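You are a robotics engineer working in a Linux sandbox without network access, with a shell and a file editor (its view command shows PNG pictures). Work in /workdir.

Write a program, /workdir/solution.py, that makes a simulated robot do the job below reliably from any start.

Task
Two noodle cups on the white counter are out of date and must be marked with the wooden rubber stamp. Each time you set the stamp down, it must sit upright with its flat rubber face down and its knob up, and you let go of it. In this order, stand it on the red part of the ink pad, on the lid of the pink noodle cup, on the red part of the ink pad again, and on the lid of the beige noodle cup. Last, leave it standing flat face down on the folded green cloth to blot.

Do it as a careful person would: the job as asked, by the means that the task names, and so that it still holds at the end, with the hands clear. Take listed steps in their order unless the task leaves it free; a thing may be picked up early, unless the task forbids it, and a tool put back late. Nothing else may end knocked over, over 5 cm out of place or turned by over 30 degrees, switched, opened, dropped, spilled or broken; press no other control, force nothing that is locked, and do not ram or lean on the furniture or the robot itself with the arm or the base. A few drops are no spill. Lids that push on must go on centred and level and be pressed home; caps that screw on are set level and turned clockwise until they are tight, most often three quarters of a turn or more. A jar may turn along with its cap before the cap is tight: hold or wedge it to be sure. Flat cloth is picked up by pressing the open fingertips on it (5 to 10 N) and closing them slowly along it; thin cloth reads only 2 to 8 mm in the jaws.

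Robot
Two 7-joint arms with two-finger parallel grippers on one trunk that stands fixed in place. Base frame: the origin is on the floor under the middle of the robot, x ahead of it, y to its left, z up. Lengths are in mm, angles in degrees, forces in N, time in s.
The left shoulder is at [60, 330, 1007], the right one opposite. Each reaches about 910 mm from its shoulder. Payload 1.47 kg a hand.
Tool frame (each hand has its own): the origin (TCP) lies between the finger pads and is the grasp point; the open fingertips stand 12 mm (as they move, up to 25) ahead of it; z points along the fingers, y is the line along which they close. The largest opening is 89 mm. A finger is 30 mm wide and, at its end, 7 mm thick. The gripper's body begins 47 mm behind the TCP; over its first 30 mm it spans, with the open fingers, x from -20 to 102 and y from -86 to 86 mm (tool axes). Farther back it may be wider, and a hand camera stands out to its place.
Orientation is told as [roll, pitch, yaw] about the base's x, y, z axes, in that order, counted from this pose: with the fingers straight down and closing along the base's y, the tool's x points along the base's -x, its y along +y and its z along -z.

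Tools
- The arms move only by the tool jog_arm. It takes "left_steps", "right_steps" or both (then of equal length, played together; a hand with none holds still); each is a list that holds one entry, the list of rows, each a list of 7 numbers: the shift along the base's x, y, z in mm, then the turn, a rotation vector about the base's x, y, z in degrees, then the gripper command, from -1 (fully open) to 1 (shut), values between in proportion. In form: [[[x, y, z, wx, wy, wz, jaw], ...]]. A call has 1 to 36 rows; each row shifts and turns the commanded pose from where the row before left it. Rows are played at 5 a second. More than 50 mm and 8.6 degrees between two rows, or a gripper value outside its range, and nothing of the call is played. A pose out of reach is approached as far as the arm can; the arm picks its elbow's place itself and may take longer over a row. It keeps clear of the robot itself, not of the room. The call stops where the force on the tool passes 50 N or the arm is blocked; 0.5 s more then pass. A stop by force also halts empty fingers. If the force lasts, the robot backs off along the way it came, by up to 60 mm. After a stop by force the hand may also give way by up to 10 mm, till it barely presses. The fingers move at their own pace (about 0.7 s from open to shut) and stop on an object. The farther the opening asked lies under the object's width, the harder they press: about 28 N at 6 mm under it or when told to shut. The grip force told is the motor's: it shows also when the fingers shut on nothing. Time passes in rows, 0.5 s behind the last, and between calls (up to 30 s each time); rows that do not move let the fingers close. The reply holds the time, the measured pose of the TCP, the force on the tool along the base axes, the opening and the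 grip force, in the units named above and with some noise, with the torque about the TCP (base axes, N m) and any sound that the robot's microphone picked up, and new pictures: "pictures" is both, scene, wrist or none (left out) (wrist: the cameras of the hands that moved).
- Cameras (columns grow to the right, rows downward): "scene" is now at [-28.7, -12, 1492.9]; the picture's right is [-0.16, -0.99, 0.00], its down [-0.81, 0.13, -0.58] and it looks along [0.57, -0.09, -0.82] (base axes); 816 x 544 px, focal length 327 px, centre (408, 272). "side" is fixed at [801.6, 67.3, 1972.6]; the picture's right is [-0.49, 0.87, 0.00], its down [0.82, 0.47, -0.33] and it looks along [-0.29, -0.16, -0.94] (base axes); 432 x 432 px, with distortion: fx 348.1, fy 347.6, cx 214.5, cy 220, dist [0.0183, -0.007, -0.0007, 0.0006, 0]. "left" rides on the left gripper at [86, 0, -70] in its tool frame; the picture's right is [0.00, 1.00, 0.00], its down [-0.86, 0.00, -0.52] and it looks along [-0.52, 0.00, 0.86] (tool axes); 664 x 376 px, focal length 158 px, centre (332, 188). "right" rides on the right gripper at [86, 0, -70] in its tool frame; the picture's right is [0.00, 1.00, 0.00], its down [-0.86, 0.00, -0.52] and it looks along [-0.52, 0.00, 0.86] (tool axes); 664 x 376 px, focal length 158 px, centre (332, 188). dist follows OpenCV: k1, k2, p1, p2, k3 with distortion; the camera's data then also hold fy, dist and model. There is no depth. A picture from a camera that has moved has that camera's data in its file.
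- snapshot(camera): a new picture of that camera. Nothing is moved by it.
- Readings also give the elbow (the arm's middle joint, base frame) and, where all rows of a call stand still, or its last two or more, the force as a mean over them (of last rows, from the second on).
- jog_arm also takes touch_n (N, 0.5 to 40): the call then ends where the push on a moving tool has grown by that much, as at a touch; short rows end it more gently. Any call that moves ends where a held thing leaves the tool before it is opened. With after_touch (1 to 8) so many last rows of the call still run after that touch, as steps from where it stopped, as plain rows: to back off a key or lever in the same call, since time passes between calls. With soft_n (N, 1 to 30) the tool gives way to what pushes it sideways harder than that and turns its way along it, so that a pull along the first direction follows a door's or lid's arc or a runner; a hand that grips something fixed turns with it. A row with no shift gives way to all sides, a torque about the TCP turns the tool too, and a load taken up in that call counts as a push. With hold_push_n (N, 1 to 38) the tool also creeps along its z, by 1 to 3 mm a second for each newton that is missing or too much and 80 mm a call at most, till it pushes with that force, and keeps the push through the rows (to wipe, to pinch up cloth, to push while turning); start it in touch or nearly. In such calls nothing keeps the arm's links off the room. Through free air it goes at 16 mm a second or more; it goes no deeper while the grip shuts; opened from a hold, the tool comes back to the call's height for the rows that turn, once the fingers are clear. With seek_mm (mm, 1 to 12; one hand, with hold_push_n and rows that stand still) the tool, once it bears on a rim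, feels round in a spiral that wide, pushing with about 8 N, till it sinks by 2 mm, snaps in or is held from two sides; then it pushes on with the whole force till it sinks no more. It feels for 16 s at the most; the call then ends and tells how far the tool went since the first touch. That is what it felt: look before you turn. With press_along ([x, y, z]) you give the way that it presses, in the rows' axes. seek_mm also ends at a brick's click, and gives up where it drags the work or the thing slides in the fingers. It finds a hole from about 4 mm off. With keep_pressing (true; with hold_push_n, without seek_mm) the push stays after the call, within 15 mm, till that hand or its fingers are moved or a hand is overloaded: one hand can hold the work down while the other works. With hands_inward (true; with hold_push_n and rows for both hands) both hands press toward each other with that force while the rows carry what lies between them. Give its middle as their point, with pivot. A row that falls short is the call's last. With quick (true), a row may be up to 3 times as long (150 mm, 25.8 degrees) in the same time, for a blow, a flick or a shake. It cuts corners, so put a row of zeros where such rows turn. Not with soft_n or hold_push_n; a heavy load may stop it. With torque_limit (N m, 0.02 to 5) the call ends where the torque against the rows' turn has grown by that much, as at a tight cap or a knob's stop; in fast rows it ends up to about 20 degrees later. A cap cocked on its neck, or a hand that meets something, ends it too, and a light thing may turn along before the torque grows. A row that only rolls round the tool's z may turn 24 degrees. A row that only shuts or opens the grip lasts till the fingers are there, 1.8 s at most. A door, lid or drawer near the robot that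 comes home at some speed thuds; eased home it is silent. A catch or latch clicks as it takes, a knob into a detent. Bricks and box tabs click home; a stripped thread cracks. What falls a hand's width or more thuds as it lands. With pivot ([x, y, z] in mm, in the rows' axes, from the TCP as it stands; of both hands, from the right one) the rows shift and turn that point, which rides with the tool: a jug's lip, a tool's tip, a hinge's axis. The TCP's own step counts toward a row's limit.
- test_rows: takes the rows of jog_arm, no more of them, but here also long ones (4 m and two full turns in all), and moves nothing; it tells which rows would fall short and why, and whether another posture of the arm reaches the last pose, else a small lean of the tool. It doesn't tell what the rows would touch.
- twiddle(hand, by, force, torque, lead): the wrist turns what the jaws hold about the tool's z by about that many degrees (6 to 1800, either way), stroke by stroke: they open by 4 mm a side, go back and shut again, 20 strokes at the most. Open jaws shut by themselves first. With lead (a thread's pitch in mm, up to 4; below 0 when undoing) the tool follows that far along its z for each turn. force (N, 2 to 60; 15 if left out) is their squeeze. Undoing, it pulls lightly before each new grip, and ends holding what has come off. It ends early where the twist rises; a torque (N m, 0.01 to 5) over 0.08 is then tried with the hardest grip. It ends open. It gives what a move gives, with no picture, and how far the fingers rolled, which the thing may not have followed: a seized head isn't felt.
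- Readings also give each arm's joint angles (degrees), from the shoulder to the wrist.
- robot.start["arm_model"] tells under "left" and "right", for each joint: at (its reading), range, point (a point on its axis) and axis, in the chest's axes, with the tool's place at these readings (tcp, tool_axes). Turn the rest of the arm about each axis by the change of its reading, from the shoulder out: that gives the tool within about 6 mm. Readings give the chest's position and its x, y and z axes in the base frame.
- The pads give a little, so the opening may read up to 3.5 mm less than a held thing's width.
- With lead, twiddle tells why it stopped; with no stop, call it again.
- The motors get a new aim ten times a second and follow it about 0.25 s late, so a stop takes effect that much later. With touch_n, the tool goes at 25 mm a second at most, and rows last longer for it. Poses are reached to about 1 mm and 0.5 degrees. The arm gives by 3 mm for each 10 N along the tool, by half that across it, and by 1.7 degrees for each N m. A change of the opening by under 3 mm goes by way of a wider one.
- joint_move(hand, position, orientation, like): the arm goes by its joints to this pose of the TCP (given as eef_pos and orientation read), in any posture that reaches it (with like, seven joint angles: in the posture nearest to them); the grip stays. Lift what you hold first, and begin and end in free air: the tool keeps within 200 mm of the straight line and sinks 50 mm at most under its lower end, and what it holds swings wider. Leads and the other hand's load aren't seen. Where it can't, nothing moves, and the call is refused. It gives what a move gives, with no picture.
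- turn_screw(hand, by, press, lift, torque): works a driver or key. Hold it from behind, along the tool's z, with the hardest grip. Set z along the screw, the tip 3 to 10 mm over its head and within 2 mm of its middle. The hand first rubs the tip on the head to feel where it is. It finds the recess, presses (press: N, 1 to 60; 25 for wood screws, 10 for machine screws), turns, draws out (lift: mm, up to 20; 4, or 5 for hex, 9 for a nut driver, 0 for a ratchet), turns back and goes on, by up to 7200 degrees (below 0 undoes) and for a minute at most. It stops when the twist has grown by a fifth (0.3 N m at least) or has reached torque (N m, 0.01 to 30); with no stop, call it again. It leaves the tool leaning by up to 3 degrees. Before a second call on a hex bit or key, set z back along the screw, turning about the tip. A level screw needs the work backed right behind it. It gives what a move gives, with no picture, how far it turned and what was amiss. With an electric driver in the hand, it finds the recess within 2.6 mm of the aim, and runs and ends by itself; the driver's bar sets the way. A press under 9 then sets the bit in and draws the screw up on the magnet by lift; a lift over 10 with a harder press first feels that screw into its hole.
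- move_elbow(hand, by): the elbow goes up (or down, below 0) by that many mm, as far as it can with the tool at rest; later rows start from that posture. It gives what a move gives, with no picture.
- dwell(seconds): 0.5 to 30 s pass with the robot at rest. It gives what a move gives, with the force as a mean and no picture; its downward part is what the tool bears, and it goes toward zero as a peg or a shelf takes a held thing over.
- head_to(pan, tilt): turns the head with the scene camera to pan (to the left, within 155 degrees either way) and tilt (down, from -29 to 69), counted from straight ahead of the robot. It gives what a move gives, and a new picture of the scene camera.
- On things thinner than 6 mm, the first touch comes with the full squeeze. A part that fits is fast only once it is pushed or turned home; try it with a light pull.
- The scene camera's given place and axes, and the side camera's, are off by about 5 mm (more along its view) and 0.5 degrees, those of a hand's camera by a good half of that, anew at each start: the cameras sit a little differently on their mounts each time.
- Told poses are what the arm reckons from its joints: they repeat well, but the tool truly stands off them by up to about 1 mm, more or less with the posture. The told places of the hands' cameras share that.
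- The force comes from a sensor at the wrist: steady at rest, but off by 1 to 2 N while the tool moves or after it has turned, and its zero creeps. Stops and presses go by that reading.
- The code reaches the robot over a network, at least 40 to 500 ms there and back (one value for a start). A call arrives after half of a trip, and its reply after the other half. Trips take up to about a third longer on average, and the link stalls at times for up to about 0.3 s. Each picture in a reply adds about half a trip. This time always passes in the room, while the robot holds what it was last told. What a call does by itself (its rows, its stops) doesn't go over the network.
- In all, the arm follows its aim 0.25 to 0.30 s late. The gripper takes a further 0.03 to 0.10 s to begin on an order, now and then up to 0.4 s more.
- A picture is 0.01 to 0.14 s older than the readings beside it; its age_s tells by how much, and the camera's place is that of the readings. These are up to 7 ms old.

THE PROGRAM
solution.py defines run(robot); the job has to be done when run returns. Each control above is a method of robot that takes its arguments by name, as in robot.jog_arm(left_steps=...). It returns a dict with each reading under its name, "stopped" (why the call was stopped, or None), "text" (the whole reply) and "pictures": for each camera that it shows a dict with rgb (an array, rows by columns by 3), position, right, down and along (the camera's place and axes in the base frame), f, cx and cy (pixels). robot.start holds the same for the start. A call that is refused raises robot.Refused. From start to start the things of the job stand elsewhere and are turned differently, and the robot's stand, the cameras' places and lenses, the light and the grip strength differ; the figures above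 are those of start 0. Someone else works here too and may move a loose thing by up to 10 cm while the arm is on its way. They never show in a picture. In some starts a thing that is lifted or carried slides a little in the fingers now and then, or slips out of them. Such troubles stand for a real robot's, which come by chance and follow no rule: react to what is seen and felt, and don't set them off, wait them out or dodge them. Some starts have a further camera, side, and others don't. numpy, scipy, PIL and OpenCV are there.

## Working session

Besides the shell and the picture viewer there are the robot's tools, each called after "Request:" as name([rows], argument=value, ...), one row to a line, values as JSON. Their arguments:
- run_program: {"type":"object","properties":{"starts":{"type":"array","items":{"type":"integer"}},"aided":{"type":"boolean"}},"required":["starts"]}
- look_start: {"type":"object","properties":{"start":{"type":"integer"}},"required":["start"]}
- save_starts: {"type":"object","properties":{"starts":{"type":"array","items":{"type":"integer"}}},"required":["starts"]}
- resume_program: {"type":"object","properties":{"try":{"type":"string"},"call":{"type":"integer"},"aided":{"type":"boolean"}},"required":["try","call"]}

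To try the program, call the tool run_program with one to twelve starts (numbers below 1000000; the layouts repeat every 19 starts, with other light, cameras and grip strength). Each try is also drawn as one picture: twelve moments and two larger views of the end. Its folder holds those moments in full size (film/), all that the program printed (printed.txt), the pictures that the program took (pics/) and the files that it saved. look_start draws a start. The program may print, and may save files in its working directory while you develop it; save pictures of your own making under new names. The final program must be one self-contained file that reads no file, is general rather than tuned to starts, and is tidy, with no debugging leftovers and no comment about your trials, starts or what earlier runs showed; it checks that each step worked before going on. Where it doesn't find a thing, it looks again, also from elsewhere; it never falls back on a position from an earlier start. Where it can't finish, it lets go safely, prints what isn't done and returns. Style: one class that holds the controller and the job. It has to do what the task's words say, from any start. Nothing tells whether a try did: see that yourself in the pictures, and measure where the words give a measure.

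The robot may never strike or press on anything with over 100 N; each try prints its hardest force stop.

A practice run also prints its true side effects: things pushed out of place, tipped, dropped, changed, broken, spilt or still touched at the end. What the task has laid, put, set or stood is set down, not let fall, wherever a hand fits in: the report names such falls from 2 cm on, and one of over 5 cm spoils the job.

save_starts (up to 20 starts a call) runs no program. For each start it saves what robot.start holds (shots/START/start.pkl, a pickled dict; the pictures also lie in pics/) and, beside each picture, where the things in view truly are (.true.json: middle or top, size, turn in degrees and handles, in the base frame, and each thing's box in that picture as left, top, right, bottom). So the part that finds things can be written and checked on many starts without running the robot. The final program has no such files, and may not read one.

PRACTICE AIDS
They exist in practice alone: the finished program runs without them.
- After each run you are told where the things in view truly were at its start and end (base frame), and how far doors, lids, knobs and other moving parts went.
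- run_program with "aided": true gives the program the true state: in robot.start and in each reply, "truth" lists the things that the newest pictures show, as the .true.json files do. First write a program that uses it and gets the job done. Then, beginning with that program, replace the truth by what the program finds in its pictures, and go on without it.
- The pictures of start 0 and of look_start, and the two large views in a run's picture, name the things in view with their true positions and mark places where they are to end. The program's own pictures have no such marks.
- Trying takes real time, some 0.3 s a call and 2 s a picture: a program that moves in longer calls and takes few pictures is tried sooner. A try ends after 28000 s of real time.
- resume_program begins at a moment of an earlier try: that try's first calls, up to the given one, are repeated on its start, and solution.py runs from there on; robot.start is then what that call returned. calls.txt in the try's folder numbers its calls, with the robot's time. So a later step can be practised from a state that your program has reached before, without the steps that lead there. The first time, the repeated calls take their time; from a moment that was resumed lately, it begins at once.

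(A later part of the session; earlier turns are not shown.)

Request:
run_program(starts=[167,168,169,170,171,172,173,174,175,176,177,178])

```text
start 167: the program ran to its end; ended at 228 s after 154 calls; force stops 0; side effects: none; picture: runs/047_start167/film.png
truly, at the start (base frame, mm): rubber stamp middle [646.0, 206.0, 839.0], turned 23.0 degrees; ink pad top [699.0, -123.0, 814.0], turned 13.0 degrees; prawn noodle cup middle [711.0, 95.0, 856.0], turned -90.0 degrees; mushroom noodle cup middle [690.0, -330.0, 856.0], turned 9.0 degrees; folded cleaning cloth middle [633.0, 384.0, 810.0], turned -45.0 degrees
truly, at the end (base frame, mm): rubber stamp middle [614.0, 360.0, 859.0], turned -22.0 degrees; ink pad top [699.0, -123.0, 814.0], turned 13.0 degrees; prawn noodle cup middle [711.0, 95.0, 856.0], turned -90.0 degrees; mushroom noodle cup middle [690.0, -330.0, 856.0], turned 9.0 degrees; folded cleaning cloth middle [633.0, 384.0, 810.0], turned -45.0 degrees
truly, parts that move: shop scale tare button slides from 0 (shut) to 2 (open) mm: -0 at the start, -0 to -0 on the way, -0 at the end; left counter drawer slides from 0 (shut) to 380 (open) mm: 0 at the start, 0 to 0 on the way, 0 at the end; biscuit price key slides from 0 (shut) to 2 (open) mm: -0 at the start, -0 to -0 on the way, -0 at the end; rusk price key slides from 0 (shut) to 2 (open) mm: -0 at the start, -0 to -0 on the way, -0 at the end; sweets price key slides from 0 (shut) to 2 (open) mm: -0 at the start, -0 to -0 on the way, -0 at the end; print key slides from 0 (shut) to 2 (open) mm: -0 at the start, -0 to -0 on the way, -0 at the end; scan key slides from 0 (shut) to 2 (open) mm: -0 at the start, -0 to -0 on the way, -0 at the end; printer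 lid turns from 0 (shut) to 105 (open) degrees: -0 at the start, -0 to -0 on the way, -0 at the end
Both cups are stamped and the stamp stands on the cloth.

start 168: the program ran to its end; ended at 203 s after 172 calls; force stops 0; side effects: none; picture: runs/047_start168/film.png
truly, at the start (base frame, mm): rubber stamp middle [493.0, 22.0, 839.0], turned 60.0 degrees; ink pad top [523.0, -238.0, 814.0], turned -2.0 degrees; prawn noodle cup middle [730.0, 70.0, 856.0], turned -90.0 degrees; mushroom noodle cup middle [697.0, -259.0, 856.0], turned 129.0 degrees; folded cleaning cloth middle [660.0, 267.0, 810.0], turned 90.0 degrees; ink pad middle [525.0, -202.0, 808.0], turned -2.0 degrees
truly, at the end (base frame, mm): rubber stamp middle [659.0, 268.0, 859.0], turned 9.0 degrees; ink pad top [524.0, -238.0, 814.0], turned -2.0 degrees; prawn noodle cup middle [730.0, 70.0, 856.0], turned -90.0 degrees; mushroom noodle cup middle [697.0, -259.0, 856.0], turned 129.0 degrees; folded cleaning cloth middle [660.0, 267.0, 810.0], turned 90.0 degrees; scan key middle [665.0, 560.0, 829.0], slid to -0.0 (shut 0.0, open 2.0); ink pad middle [525.0, -202.0, 808.0], turned -2.0 degrees; price checker middle [680.0, 560.0, 814.0], turned -90.0 degrees
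truly, parts that move: scan key slides from 0 (shut) to 2 (open) mm: -0 at the start, -0 to -0 on the way, -0 at the end; rusk price key slides from 0 (shut) to 2 (open) mm: -0 at the start, -0 to -0 on the way, -0 at the end; biscuit price key slides from 0 (shut) to 2 (open) mm: -0 at the start, -0 to -0 on the way, -0 at the end; sweets price key slides from 0 (shut) to 2 (open) mm: -0 at the start, -0 to -0 on the way, -0 at the end; print key slides from 0 (shut) to 2 (open) mm: -0 at the start, -0 to -0 on the way, -0 at the end; left counter drawer slides from 0 (shut) to 380 (open) mm: 0 at the start, 0 to 0 on the way, 0 at the end; shop scale tare button slides from 0 (shut) to 2 (open) mm: -0 at the start, -0 to -0 on the way, -0 at the end; printer lid turns from 0 (shut) to 105 (open) degrees: -0 at the start, -0 to -0 on the way, -0 at the end
Both cups are stamped and the stamp stands on the cloth.

start 169: the program ran to its end; ended at 233 s after 165 calls; force stops 0; side effects: none; picture: runs/047_start169/film.png
truly, at the start (base frame, mm): rubber stamp middle [607.0, -61.0, 839.0], turned 174.0 degrees; ink pad top [752.0, -62.0, 814.0], turned -124.0 degrees; prawn noodle cup middle [801.0, 120.0, 856.0], turned -2.0 degrees; mushroom noodle cup middle [714.0, -388.0, 856.0], turned -179.0 degrees; folded cleaning cloth middle [670.0, 388.0, 810.0], turned -10.0 degrees
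truly, at the end (base frame, mm): rubber stamp middle [671.0, 392.0, 859.0], turned 17.0 degrees; ink pad top [752.0, -62.0, 814.0], turned -124.0 degrees; prawn noodle cup middle [801.0, 120.0, 856.0], turned -2.0 degrees; mushroom noodle cup middle [714.0, -388.0, 856.0], turned -179.0 degrees; folded cleaning cloth middle [670.0, 388.0, 810.0], turned -10.0 degrees
truly, parts that move: left counter drawer slides from 0 (shut) to 380 (open) mm: 0 at the start, 0 to 0 on the way, 0 at the end; sweets price key slides from 0 (shut) to 2 (open) mm: -0 at the start, -0 to -0 on the way, -0 at the end; print key slides from 0 (shut) to 2 (open) mm: -0 at the start, -0 to -0 on the way, -0 at the end; rusk price key slides from 0 (shut) to 2 (open) mm: -0 at the start, -0 to -0 on the way, -0 at the end; biscuit price key slides from 0 (shut) to 2 (open) mm: -0 at the start, -0 to -0 on the way, -0 at the end; shop scale tare button slides from 0 (shut) to 2 (open) mm: -0 at the start, -0 to -0 on the way, -0 at the end; printer lid turns from 0 (shut) to 105 (open) degrees: -0 at the start, -0 to -0 on the way, -0 at the end; right counter drawer slides from 0 (shut) to 380 (open) mm: 0 at the start, 0 to 0 on the way, 0 at the end
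Both cups are stamped and the stamp stands on the cloth.

start 170: the program ran to its end; ended at 174 s after 148 calls; force stops 0; side effects: none; picture: runs/047_start170/film.png
truly, at the start (base frame, mm): rubber stamp middle [562.0, 71.0, 839.0], turned -133.0 degrees; ink pad top [626.0, -192.0, 814.0], turned 16.0 degrees; prawn noodle cup middle [780.0, 20.0, 856.0], turned -90.0 degrees; mushroom noodle cup middle [621.0, -376.0, 856.0], turned -76.0 degrees; folded cleaning cloth middle [729.0, 297.0, 810.0], turned 108.0 degrees
truly, at the end (base frame, mm): rubber stamp middle [703.0, 275.0, 859.0], turned -77.0 degrees; ink pad top [626.0, -192.0, 814.0], turned 16.0 degrees; prawn noodle cup middle [780.0, 20.0, 856.0], turned -90.0 degrees; mushroom noodle cup middle [621.0, -376.0, 856.0], turned -76.0 degrees; folded cleaning cloth middle [729.0, 297.0, 810.0], turned 108.0 degrees
truly, parts that move: shop scale tare button slides from 0 (shut) to 2 (open) mm: -0 at the start, -0 to -0 on the way, -0 at the end; biscuit price key slides from 0 (shut) to 2 (open) mm: -0 at the start, -0 to -0 on the way, -0 at the end; rusk price key slides from 0 (shut) to 2 (open) mm: -0 at the start, -0 to -0 on the way, -0 at the end; sweets price key slides from 0 (shut) to 2 (open) mm: -0 at the start, -0 to -0 on the way, -0 at the end; left counter drawer slides from 0 (shut) to 380 (open) mm: 0 at the start, 0 to 0 on the way, 0 at the end; print key slides from 0 (shut) to 2 (open) mm: -0 at the start, -0 to -0 on the way, -0 at the end; printer lid turns from 0 (shut) to 105 (open) degrees: -0 at the start, -0 to -0 on the way, -0 at the end; scan key slides from 0 (shut) to 2 (open) mm: -0 at the start, -0 to -0 on the way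, -0 at the end
Both cups are stamped and the stamp stands on the cloth.

start 171: the program ran to its end; ended at 217 s after 151 calls; force stops 0; side effects: none; picture: runs/047_start171/film.png
truly, at the start (base frame, mm): rubber stamp middle [495.0, 17.0, 839.0], turned -78.0 degrees; ink pad top [673.0, -124.0, 814.0], turned -50.0 degrees; prawn noodle cup middle [730.0, 70.0, 856.0], turned -90.0 degrees; mushroom noodle cup middle [650.0, -488.0, 856.0], turned 131.0 degrees; folded cleaning cloth middle [593.0, 312.0, 810.0], turned 146.0 degrees
truly, at the end (base frame, mm): rubber stamp middle [595.0, 309.0, 859.0], turned -43.0 degrees; ink pad top [673.0, -124.0, 814.0], turned -50.0 degrees; prawn noodle cup middle [730.0, 70.0, 856.0], turned -90.0 degrees; mushroom noodle cup middle [650.0, -488.0, 856.0], turned 131.0 degrees; folded cleaning cloth middle [593.0, 312.0, 810.0], turned 146.0 degrees; scan key middle [665.0, 560.0, 829.0], slid to -0.0 (shut 0.0, open 2.0); price checker middle [680.0, 560.0, 814.0], turned -90.0 degrees
truly, parts that move: scan key slides from 0 (shut) to 2 (open) mm: -0 at the start, -0 to -0 on the way, -0 at the end; left counter drawer slides from 0 (shut) to 380 (open) mm: 0 at the start, 0 to 0 on the way, 0 at the end; shop scale tare button slides from 0 (shut) to 2 (open) mm: -0 at the start, -0 to -0 on the way, -0 at the end; biscuit price key slides from 0 (shut) to 2 (open) mm: -0 at the start, -0 to -0 on the way, -0 at the end; rusk price key slides from 0 (shut) to 2 (open) mm: -0 at the start, -0 to -0 on the way, -0 at the end; sweets price key slides from 0 (shut) to 2 (open) mm: -0 at the start, -0 to -0 on the way, -0 at the end; print key slides from 0 (shut) to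 2 (open) mm: -0 at the start, -0 to -0 on the way, -0 at the end; printer lid turns from 0 (shut) to 105 (open) degrees: -0 at the start, -0 to -0 on the way, -0 at the end
Both cups are stamped and the stamp stands on the cloth.

start 172: the program ran to its end; ended at 189 s after 145 calls; force stops 0; side effects: none; picture: runs/047_start172/film.png
truly, at the start (base frame, mm): rubber stamp middle [602.0, -30.0, 839.0], turned 119.0 degrees; ink pad top [714.0, -145.0, 814.0], turned -86.0 degrees; prawn noodle cup middle [716.0, 35.0, 856.0], turned -178.0 degrees; mushroom noodle cup middle [736.0, -309.0, 856.0], turned -118.0 degrees; folded cleaning cloth middle [665.0, 257.0, 810.0], turned -153.0 degrees
truly, at the end (base frame, mm): rubber stamp middle [665.0, 254.0, 859.0], turned 135.0 degrees; ink pad top [714.0, -145.0, 814.0], turned -86.0 degrees; prawn noodle cup middle [716.0, 35.0, 856.0], turned -178.0 degrees; mushroom noodle cup middle [736.0, -309.0, 856.0], turned -118.0 degrees; folded cleaning cloth middle [665.0, 257.0, 810.0], turned -153.0 degrees
truly, parts that move: biscuit price key slides from 0 (shut) to 2 (open) mm: -0 at the start, -0 to -0 on the way, -0 at the end; rusk price key slides from 0 (shut) to 2 (open) mm: -0 at the start, -0 to -0 on the way, -0 at the end; sweets price key slides from 0 (shut) to 2 (open) mm: -0 at the start, -0 to -0 on the way, -0 at the end; left counter drawer slides from 0 (shut) to 380 (open) mm: 0 at the start, 0 to 0 on the way, 0 at the end; shop scale tare button slides from 0 (shut) to 2 (open) mm: -0 at the start, -0 to -0 on the way, -0 at the end; print key slides from 0 (shut) to 2 (open) mm: -0 at the start, -0 to -0 on the way, -0 at the end; printer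 lid turns from 0 (shut) to 105 (open) degrees: -0 at the start, -0 to -0 on the way, -0 at the end; scan key slides from 0 (shut) to 2 (open) mm: -0 at the start, -0 to -0 on the way, -0 at the end
Both cups are stamped and the stamp stands on the cloth.

start 173: the program ran to its end; ended at 190 s after 148 calls; force stops 0; side effects: none; picture: runs/047_start173/film.png
truly, at the start (base frame, mm): rubber stamp middle [642.0, 79.0, 839.0], turned -16.0 degrees; ink pad top [752.0, -146.0, 814.0], turned 67.0 degrees; prawn noodle cup middle [768.0, 44.0, 856.0], turned 87.0 degrees; mushroom noodle cup middle [660.0, -358.0, 856.0], turned 110.0 degrees; folded cleaning cloth middle [708.0, 318.0, 810.0], turned -162.0 degrees
truly, at the end (base frame, mm): rubber stamp middle [688.0, 293.0, 859.0], turned 117.0 degrees; ink pad top [752.0, -146.0, 814.0], turned 67.0 degrees; prawn noodle cup middle [768.0, 44.0, 856.0], turned 87.0 degrees; mushroom noodle cup middle [660.0, -358.0, 856.0], turned 110.0 degrees; folded cleaning cloth middle [708.0, 318.0, 810.0], turned -162.0 degrees
truly, parts that move: shop scale tare button slides from 0 (shut) to 2 (open) mm: -0 at the start, -0 to -0 on the way, -0 at the end; biscuit price key slides from 0 (shut) to 2 (open) mm: -0 at the start, -0 to -0 on the way, -0 at the end; rusk price key slides from 0 (shut) to 2 (open) mm: -0 at the start, -0 to -0 on the way, -0 at the end; sweets price key slides from 0 (shut) to 2 (open) mm: -0 at the start, -0 to -0 on the way, -0 at the end; print key slides from 0 (shut) to 2 (open) mm: -0 at the start, -0 to -0 on the way, -0 at the end; left counter drawer slides from 0 (shut) to 380 (open) mm: 0 at the start, 0 to 0 on the way, 0 at the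 end; printer lid turns from 0 (shut) to 105 (open) degrees: -0 at the start, -0 to -0 on the way, -0 at the end; right counter drawer slides from 0 (shut) to 380 (open) mm: 0 at the start, 0 to 0 on the way, 0 at the end
Both cups are stamped and the stamp stands on the cloth.

start 174: the program ran to its end; ended at 195 s after 150 calls; force stops 0; side effects: none; picture: runs/047_start174/film.png
truly, at the start (base frame, mm): rubber stamp middle [749.0, -106.0, 839.0], turned -161.0 degrees; ink pad top [557.0, -167.0, 814.0], turned -131.0 degrees; prawn noodle cup middle [719.0, 36.0, 856.0], turned 59.0 degrees; mushroom noodle cup middle [687.0, -432.0, 856.0], turned 87.0 degrees; folded cleaning cloth middle [741.0, 307.0, 810.0], turned 152.0 degrees; ink pad middle [584.0, -191.0, 808.0], turned -131.0 degrees
truly, at the end (base frame, mm): rubber stamp middle [707.0, 277.0, 859.0], turned -64.0 degrees; ink pad top [557.0, -167.0, 814.0], turned -131.0 degrees; prawn noodle cup middle [719.0, 36.0, 856.0], turned 59.0 degrees; mushroom noodle cup middle [687.0, -432.0, 856.0], turned 87.0 degrees; folded cleaning cloth middle [741.0, 307.0, 810.0], turned 152.0 degrees
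truly, parts that move: print key slides from 0 (shut) to 2 (open) mm: -0 at the start, -0 to -0 on the way, -0 at the end; sweets price key slides from 0 (shut) to 2 (open) mm: -0 at the start, -0 to -0 on the way, -0 at the end; rusk price key slides from 0 (shut) to 2 (open) mm: -0 at the start, -0 to -0 on the way, -0 at the end; biscuit price key slides from 0 (shut) to 2 (open) mm: -0 at the start, -0 to -0 on the way, -0 at the end; shop scale tare button slides from 0 (shut) to 2 (open) mm: -0 at the start, -0 to -0 on the way, -0 at the end; printer lid turns from 0 (shut) to 105 (open) degrees: -0 at the start, -0 to -0 on the way, -0 at the end; left counter drawer slides from 0 (shut) to 380 (open) mm: 0 at the start, 0 to 0 on the way, 0 at the end; right counter drawer slides from 0 (shut) to 380 (open) mm: 0 at the start, 0 to 0 on the way, 0 at the end
Both cups are stamped and the stamp stands on the cloth.

start 175: the program ran to its end; ended at 170 s after 149 calls; force stops 0; side effects: none; picture: runs/047_start175/film.png
truly, at the start (base frame, mm): rubber stamp middle [653.0, 25.0, 839.0], turned 80.0 degrees; ink pad top [659.0, -209.0, 814.0], turned 91.0 degrees; prawn noodle cup middle [760.0, -33.0, 856.0], turned 94.0 degrees; mushroom noodle cup middle [649.0, -354.0, 856.0], turned 82.0 degrees; folded cleaning cloth middle [690.0, 185.0, 810.0], turned -110.0 degrees
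truly, at the end (base frame, mm): rubber stamp middle [692.0, 187.0, 859.0], turned 144.0 degrees; ink pad top [659.0, -209.0, 814.0], turned 91.0 degrees; prawn noodle cup middle [760.0, -33.0, 856.0], turned 94.0 degrees; mushroom noodle cup middle [649.0, -354.0, 856.0], turned 82.0 degrees; folded cleaning cloth middle [690.0, 185.0, 810.0], turned -110.0 degrees
truly, parts that move: biscuit price key slides from 0 (shut) to 2 (open) mm: -0 at the start, -0 to -0 on the way, -0 at the end; shop scale tare button slides from 0 (shut) to 2 (open) mm: -0 at the start, -0 to -0 on the way, -0 at the end; rusk price key slides from 0 (shut) to 2 (open) mm: -0 at the start, -0 to -0 on the way, -0 at the end; sweets price key slides from 0 (shut) to 2 (open) mm: -0 at the start, -0 to -0 on the way, -0 at the end; print key slides from 0 (shut) to 2 (open) mm: -0 at the start, -0 to -0 on the way, -0 at the end; left counter drawer slides from 0 (shut) to 380 (open) mm: 0 at the start, 0 to 0 on the way, 0 at the end; printer lid turns from 0 (shut) to 105 (open) degrees: -0 at the start, -0 to -0 on the way, -0 at the end; scan key slides from 0 (shut) to 2 (open) mm: -0 at the start, -0 to -0 on the way, -0 at the end
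Both cups are stamped and the stamp stands on the cloth.

start 176: the program ran to its end; ended at 162 s after 147 calls; force stops 0; side effects: none; picture: runs/047_start176/film.png
truly, at the start (base frame, mm): rubber stamp middle [603.0, -12.0, 839.0], turned 124.0 degrees; ink pad top [651.0, -165.0, 814.0], turned 92.0 degrees; prawn noodle cup middle [720.0, 45.0, 856.0], turned -91.0 degrees; mushroom noodle cup middle [597.0, -330.0, 856.0], turned -147.0 degrees; folded cleaning cloth middle [570.0, 333.0, 810.0], turned 136.0 degrees; ink pad middle [615.0, -166.0, 808.0], turned 92.0 degrees
truly, at the end (base frame, mm): rubber stamp middle [571.0, 333.0, 859.0], turned 144.0 degrees; ink pad top [651.0, -165.0, 814.0], turned 92.0 degrees; prawn noodle cup middle [720.0, 45.0, 856.0], turned -91.0 degrees; mushroom noodle cup middle [597.0, -330.0, 856.0], turned -147.0 degrees; folded cleaning cloth middle [570.0, 333.0, 810.0], turned 136.0 degrees; scan key middle [665.0, 560.0, 829.0], slid to -0.0 (shut 0.0, open 2.0); price checker middle [680.0, 560.0, 814.0], turned -90.0 degrees
truly, parts that move: scan key slides from 0 (shut) to 2 (open) mm: -0 at the start, -0 to -0 on the way, -0 at the end; rusk price key slides from 0 (shut) to 2 (open) mm: -0 at the start, -0 to -0 on the way, -0 at the end; sweets price key slides from 0 (shut) to 2 (open) mm: -0 at the start, -0 to -0 on the way, -0 at the end; biscuit price key slides from 0 (shut) to 2 (open) mm: -0 at the start, -0 to -0 on the way, -0 at the end; print key slides from 0 (shut) to 2 (open) mm: -0 at the start, -0 to -0 on the way, -0 at the end; shop scale tare button slides from 0 (shut) to 2 (open) mm: -0 at the start, -0 to -0 on the way, -0 at the end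; printer lid turns from 0 (shut) to 105 (open) degrees: -0 at the start, -0 to -0 on the way, -0 at the end; left counter drawer slides from 0 (shut) to 380 (open) mm: 0 at the start, 0 to 0 on the way, 0 at the end
Both cups are stamped and the stamp stands on the cloth.

start 177: the program ran to its end; ended at 192 s after 151 calls; force stops 0; side effects: none; picture: runs/047_start177/film.png
truly, at the start (base frame, mm): rubber stamp middle [614.0, -56.0, 839.0], turned 132.0 degrees; ink pad top [543.0, -179.0, 814.0], turned -98.0 degrees; prawn noodle cup middle [769.0, 27.0, 856.0], turned -99.0 degrees; mushroom noodle cup middle [677.0, -355.0, 856.0], turned 110.0 degrees; folded cleaning cloth middle [702.0, 251.0, 810.0], turned 150.0 degrees; ink pad middle [579.0, -184.0, 808.0], turned -98.0 degrees
truly, at the end (base frame, mm): rubber stamp middle [700.0, 249.0, 859.0], turned 130.0 degrees; ink pad top [543.0, -179.0, 814.0], turned -98.0 degrees; prawn noodle cup middle [769.0, 27.0, 856.0], turned -99.0 degrees; mushroom noodle cup middle [677.0, -355.0, 856.0], turned 110.0 degrees; folded cleaning cloth middle [702.0, 251.0, 810.0], turned 150.0 degrees
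truly, parts that move: rusk price key slides from 0 (shut) to 2 (open) mm: -0 at the start, -0 to -0 on the way, -0 at the end; biscuit price key slides from 0 (shut) to 2 (open) mm: -0 at the start, -0 to -0 on the way, -0 at the end; sweets price key slides from 0 (shut) to 2 (open) mm: -0 at the start, -0 to -0 on the way, -0 at the end; print key slides from 0 (shut) to 2 (open) mm: -0 at the start, -0 to -0 on the way, -0 at the end; shop scale tare button slides from 0 (shut) to 2 (open) mm: -0 at the start, -0 to -0 on the way, -0 at the end; left counter drawer slides from 0 (shut) to 380 (open) mm: 0 at the start, 0 to 0 on the way, 0 at the end; printer lid turns from 0 (shut) to 105 (open) degrees: -0 at the start, -0 to -0 on the way, -0 at the end; scan key slides from 0 (shut) to 2 (open) mm: -0 at the start, -0 to -0 on the way, -0 at the end
Both cups are stamped and the stamp stands on the cloth.

start 178: the program ran to its end; ended at 180 s after 155 calls; force stops 0; side effects: none; picture: runs/047_start178/film.png
truly, at the start (base frame, mm): rubber stamp middle [671.0, 10.0, 839.0], turned -109.0 degrees; ink pad top [631.0, -221.0, 814.0], turned 114.0 degrees; prawn noodle cup middle [780.0, 70.0, 856.0], turned -90.0 degrees; mushroom noodle cup middle [736.0, -470.0, 856.0], turned 175.0 degrees; folded cleaning cloth middle [607.0, 326.0, 810.0], turned -16.0 degrees; ink pad middle [598.0, -236.0, 808.0], turned 114.0 degrees
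truly, at the end (base frame, mm): rubber stamp middle [608.0, 327.0, 859.0], turned -44.0 degrees; ink pad top [631.0, -221.0, 814.0], turned 114.0 degrees; prawn noodle cup middle [780.0, 70.0, 856.0], turned -90.0 degrees; mushroom noodle cup middle [736.0, -470.0, 856.0], turned 175.0 degrees; folded cleaning cloth middle [607.0, 326.0, 810.0], turned -16.0 degrees
truly, parts that move: biscuit price key slides from 0 (shut) to 2 (open) mm: -0 at the start, -0 to -0 on the way, -0 at the end; rusk price key slides from 0 (shut) to 2 (open) mm: -0 at the start, -0 to -0 on the way, -0 at the end; sweets price key slides from 0 (shut) to 2 (open) mm: -0 at the start, -0 to -0 on the way, -0 at the end; print key slides from 0 (shut) to 2 (open) mm: -0 at the start, -0 to -0 on the way, -0 at the end; shop scale tare button slides from 0 (shut) to 2 (open) mm: -0 at the start, -0 to -0 on the way, -0 at the end; left counter drawer slides from 0 (shut) to 380 (open) mm: 0 at the start, 0 to 0 on the way, 0 at the end; printer lid turns from 0 (shut) to 105 (open) degrees: -0 at the start, -0 to -0 on the way, -0 at the end; right counter drawer slides from 0 (shut) to 380 (open) mm: 0 at the start, 0 to 0 on the way, 0 at the end
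Both cups are stamped and the stamp stands on the cloth.
```

```bash
cd /workdir; cat dev/sheet.py; python3 dev/sheet.py my/sheet047a.png runs/047_start16* runs/047_start170 runs/047_start171 runs/047_start172; python3 dev/sheet.py my/sheet047b.png runs/047_start17[3-8]; cat runs/047_start*/printed.txt | sort | uniq -c | cut -c1-200
```

```text
"""sheet.py out run...: the hand pictures taken just after each release, one row a run"""
import sys, glob, json, cv2, numpy as np
rows=[]
for run in sys.argv[2:]:
    fs=[f for f in sorted(glob.glob(run+'/pics/*.json')) if f.endswith(('left.json','right.json'))]
    cs=[json.load(open(f)) for f in fs]
    ims=[]
    for i in range(1,len(fs)):
        a,b=np.array(cs[i-1]['position']),np.array(cs[i]['position'])
        if np.linalg.norm((a-b)[:2])<5 and b[2]-a[2]>20 and np.dot(cs[i]['along'],cs[i-1]['along'])>.999 and int(fs[i].split('/')[-1][:3])-int(fs[i-1].split('/')[-1][:3]) in (3,4):
            im=cv2.imread(fs[i][:-4]+'png')[70:310,212:452]
            im=cv2.resize(im,(200,200),interpolation=cv2.INTER_AREA)
            cv2.putText(im,run.split('start')[-1]+' #'+fs[i].split('/')[-1][:-5],(3,14),0,.45,(0,255,255),1)
            ims.append(im)
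    rows.append(ims)
n=max(map(len,rows))
cv2.imwrite(sys.argv[1],np.vstack([np.hstack(r+[np.zeros((200,200,3),np.uint8)]*(n-len(r))) for r in rows]))
print([len(r) for r in rows])
[5, 5, 5, 5, 5, 5]
[5, 5, 5, 5, 5, 5]
     12 Both cups are stamped and the stamp stands on the cloth.
```

View /workdir/my/sheet047a.png

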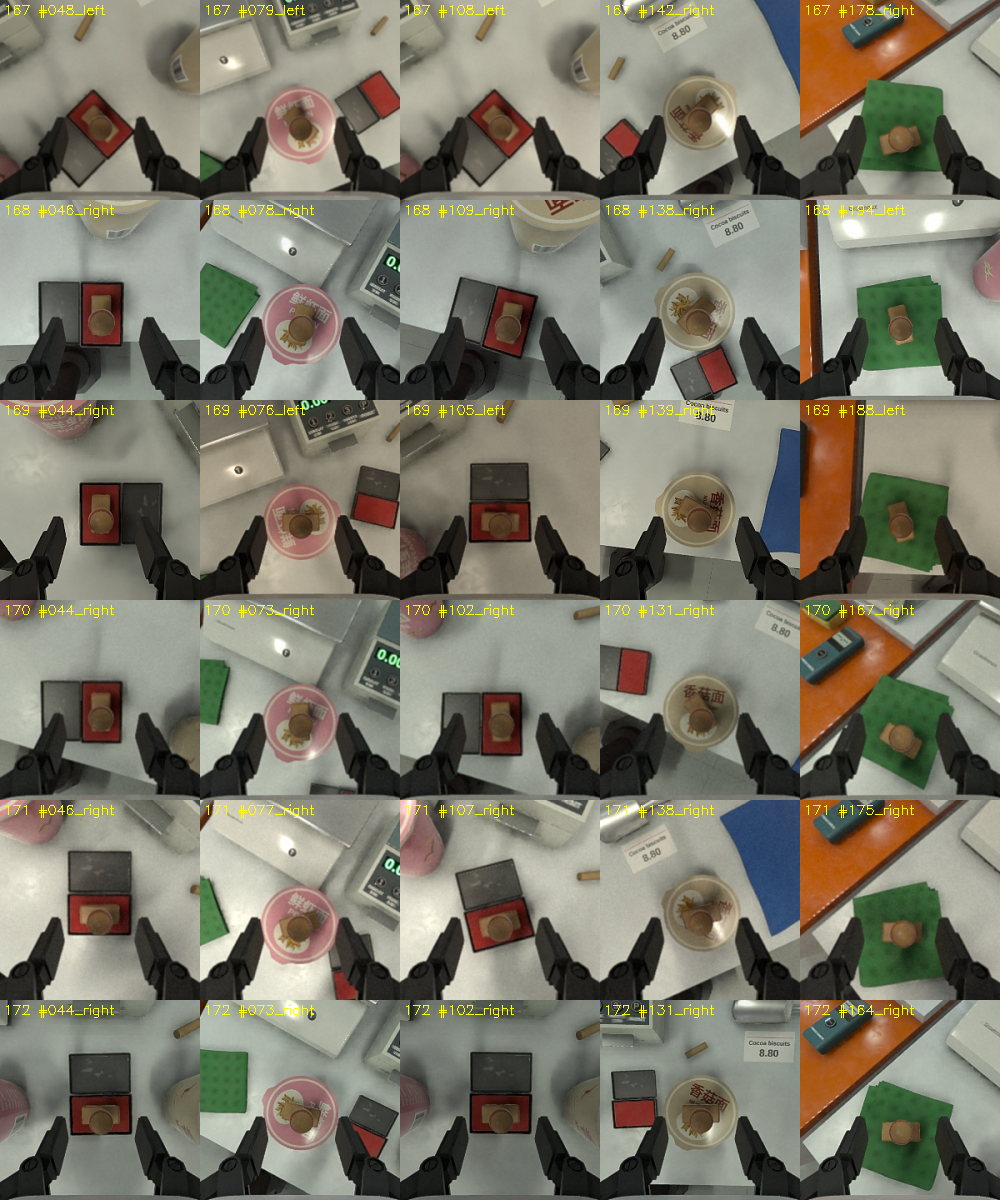

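View /workdir/my/sheet047b.png

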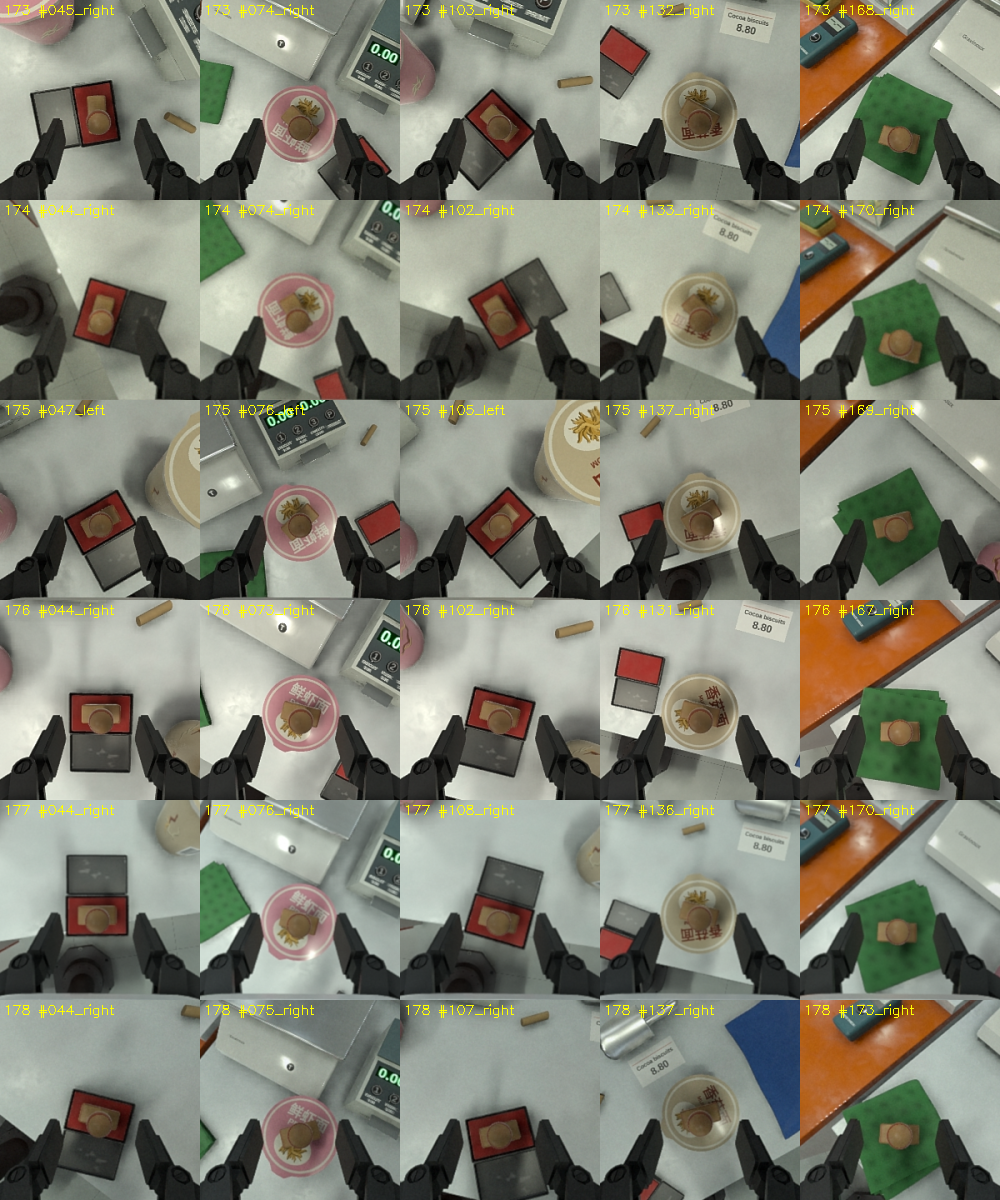

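```bash
cd /workdir && python3 - <<'EOF'
import ast,re,collections
s=open('solution.py').read(); t=ast.parse(s)
defs=[n.name for n in ast.walk(t) if isinstance(n,(ast.FunctionDef,ast.ClassDef))]
for n in t.body:
    if isinstance(n,ast.Assign):
        for x in ast.walk(n.targets[0]):
            if isinstance(x,ast.Name): defs.append(x.id)
    if isinstance(n,(ast.Import,ast.ImportFrom)): defs+=[a.asname or a.name for a in n.names]
used=collections.Counter([n.id for n in ast.walk(t) if isinstance(n,ast.Name) and isinstance(n.ctx,ast.Load)]+[n.attr for n in ast.walk(t) if isinstance(n,ast.Attribute) and isinstance(n.ctx,ast.Load)])
print('unused:',[d for d in defs if not used[d]])
for f in ast.walk(t):
    if isinstance(f,ast.FunctionDef):
        loads={n.id for n in ast.walk(f) if isinstance(n,ast.Name) and isinstance(n.ctx,ast.Load)}
        names={a.arg for a in f.args.args}|{n.id for n in ast.walk(f) if isinstance(n,ast.Name) and isinstance(n.ctx,ast.Store)}
        if names-loads-{'_','self'}: print(f.name,names-loads-{'_','self'})
print(re.findall(r'.*(?:open\(|truth|pickle|imread|imwrite|TODO|debug|trial).*',s))
print(sum(isinstance(n,ast.ClassDef) for n in ast.walk(t)),'class')
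EOF
cmp solution.py my/solution_047.py && echo same
```

```text
unused: ['__init__']
[]
1 class
same
```

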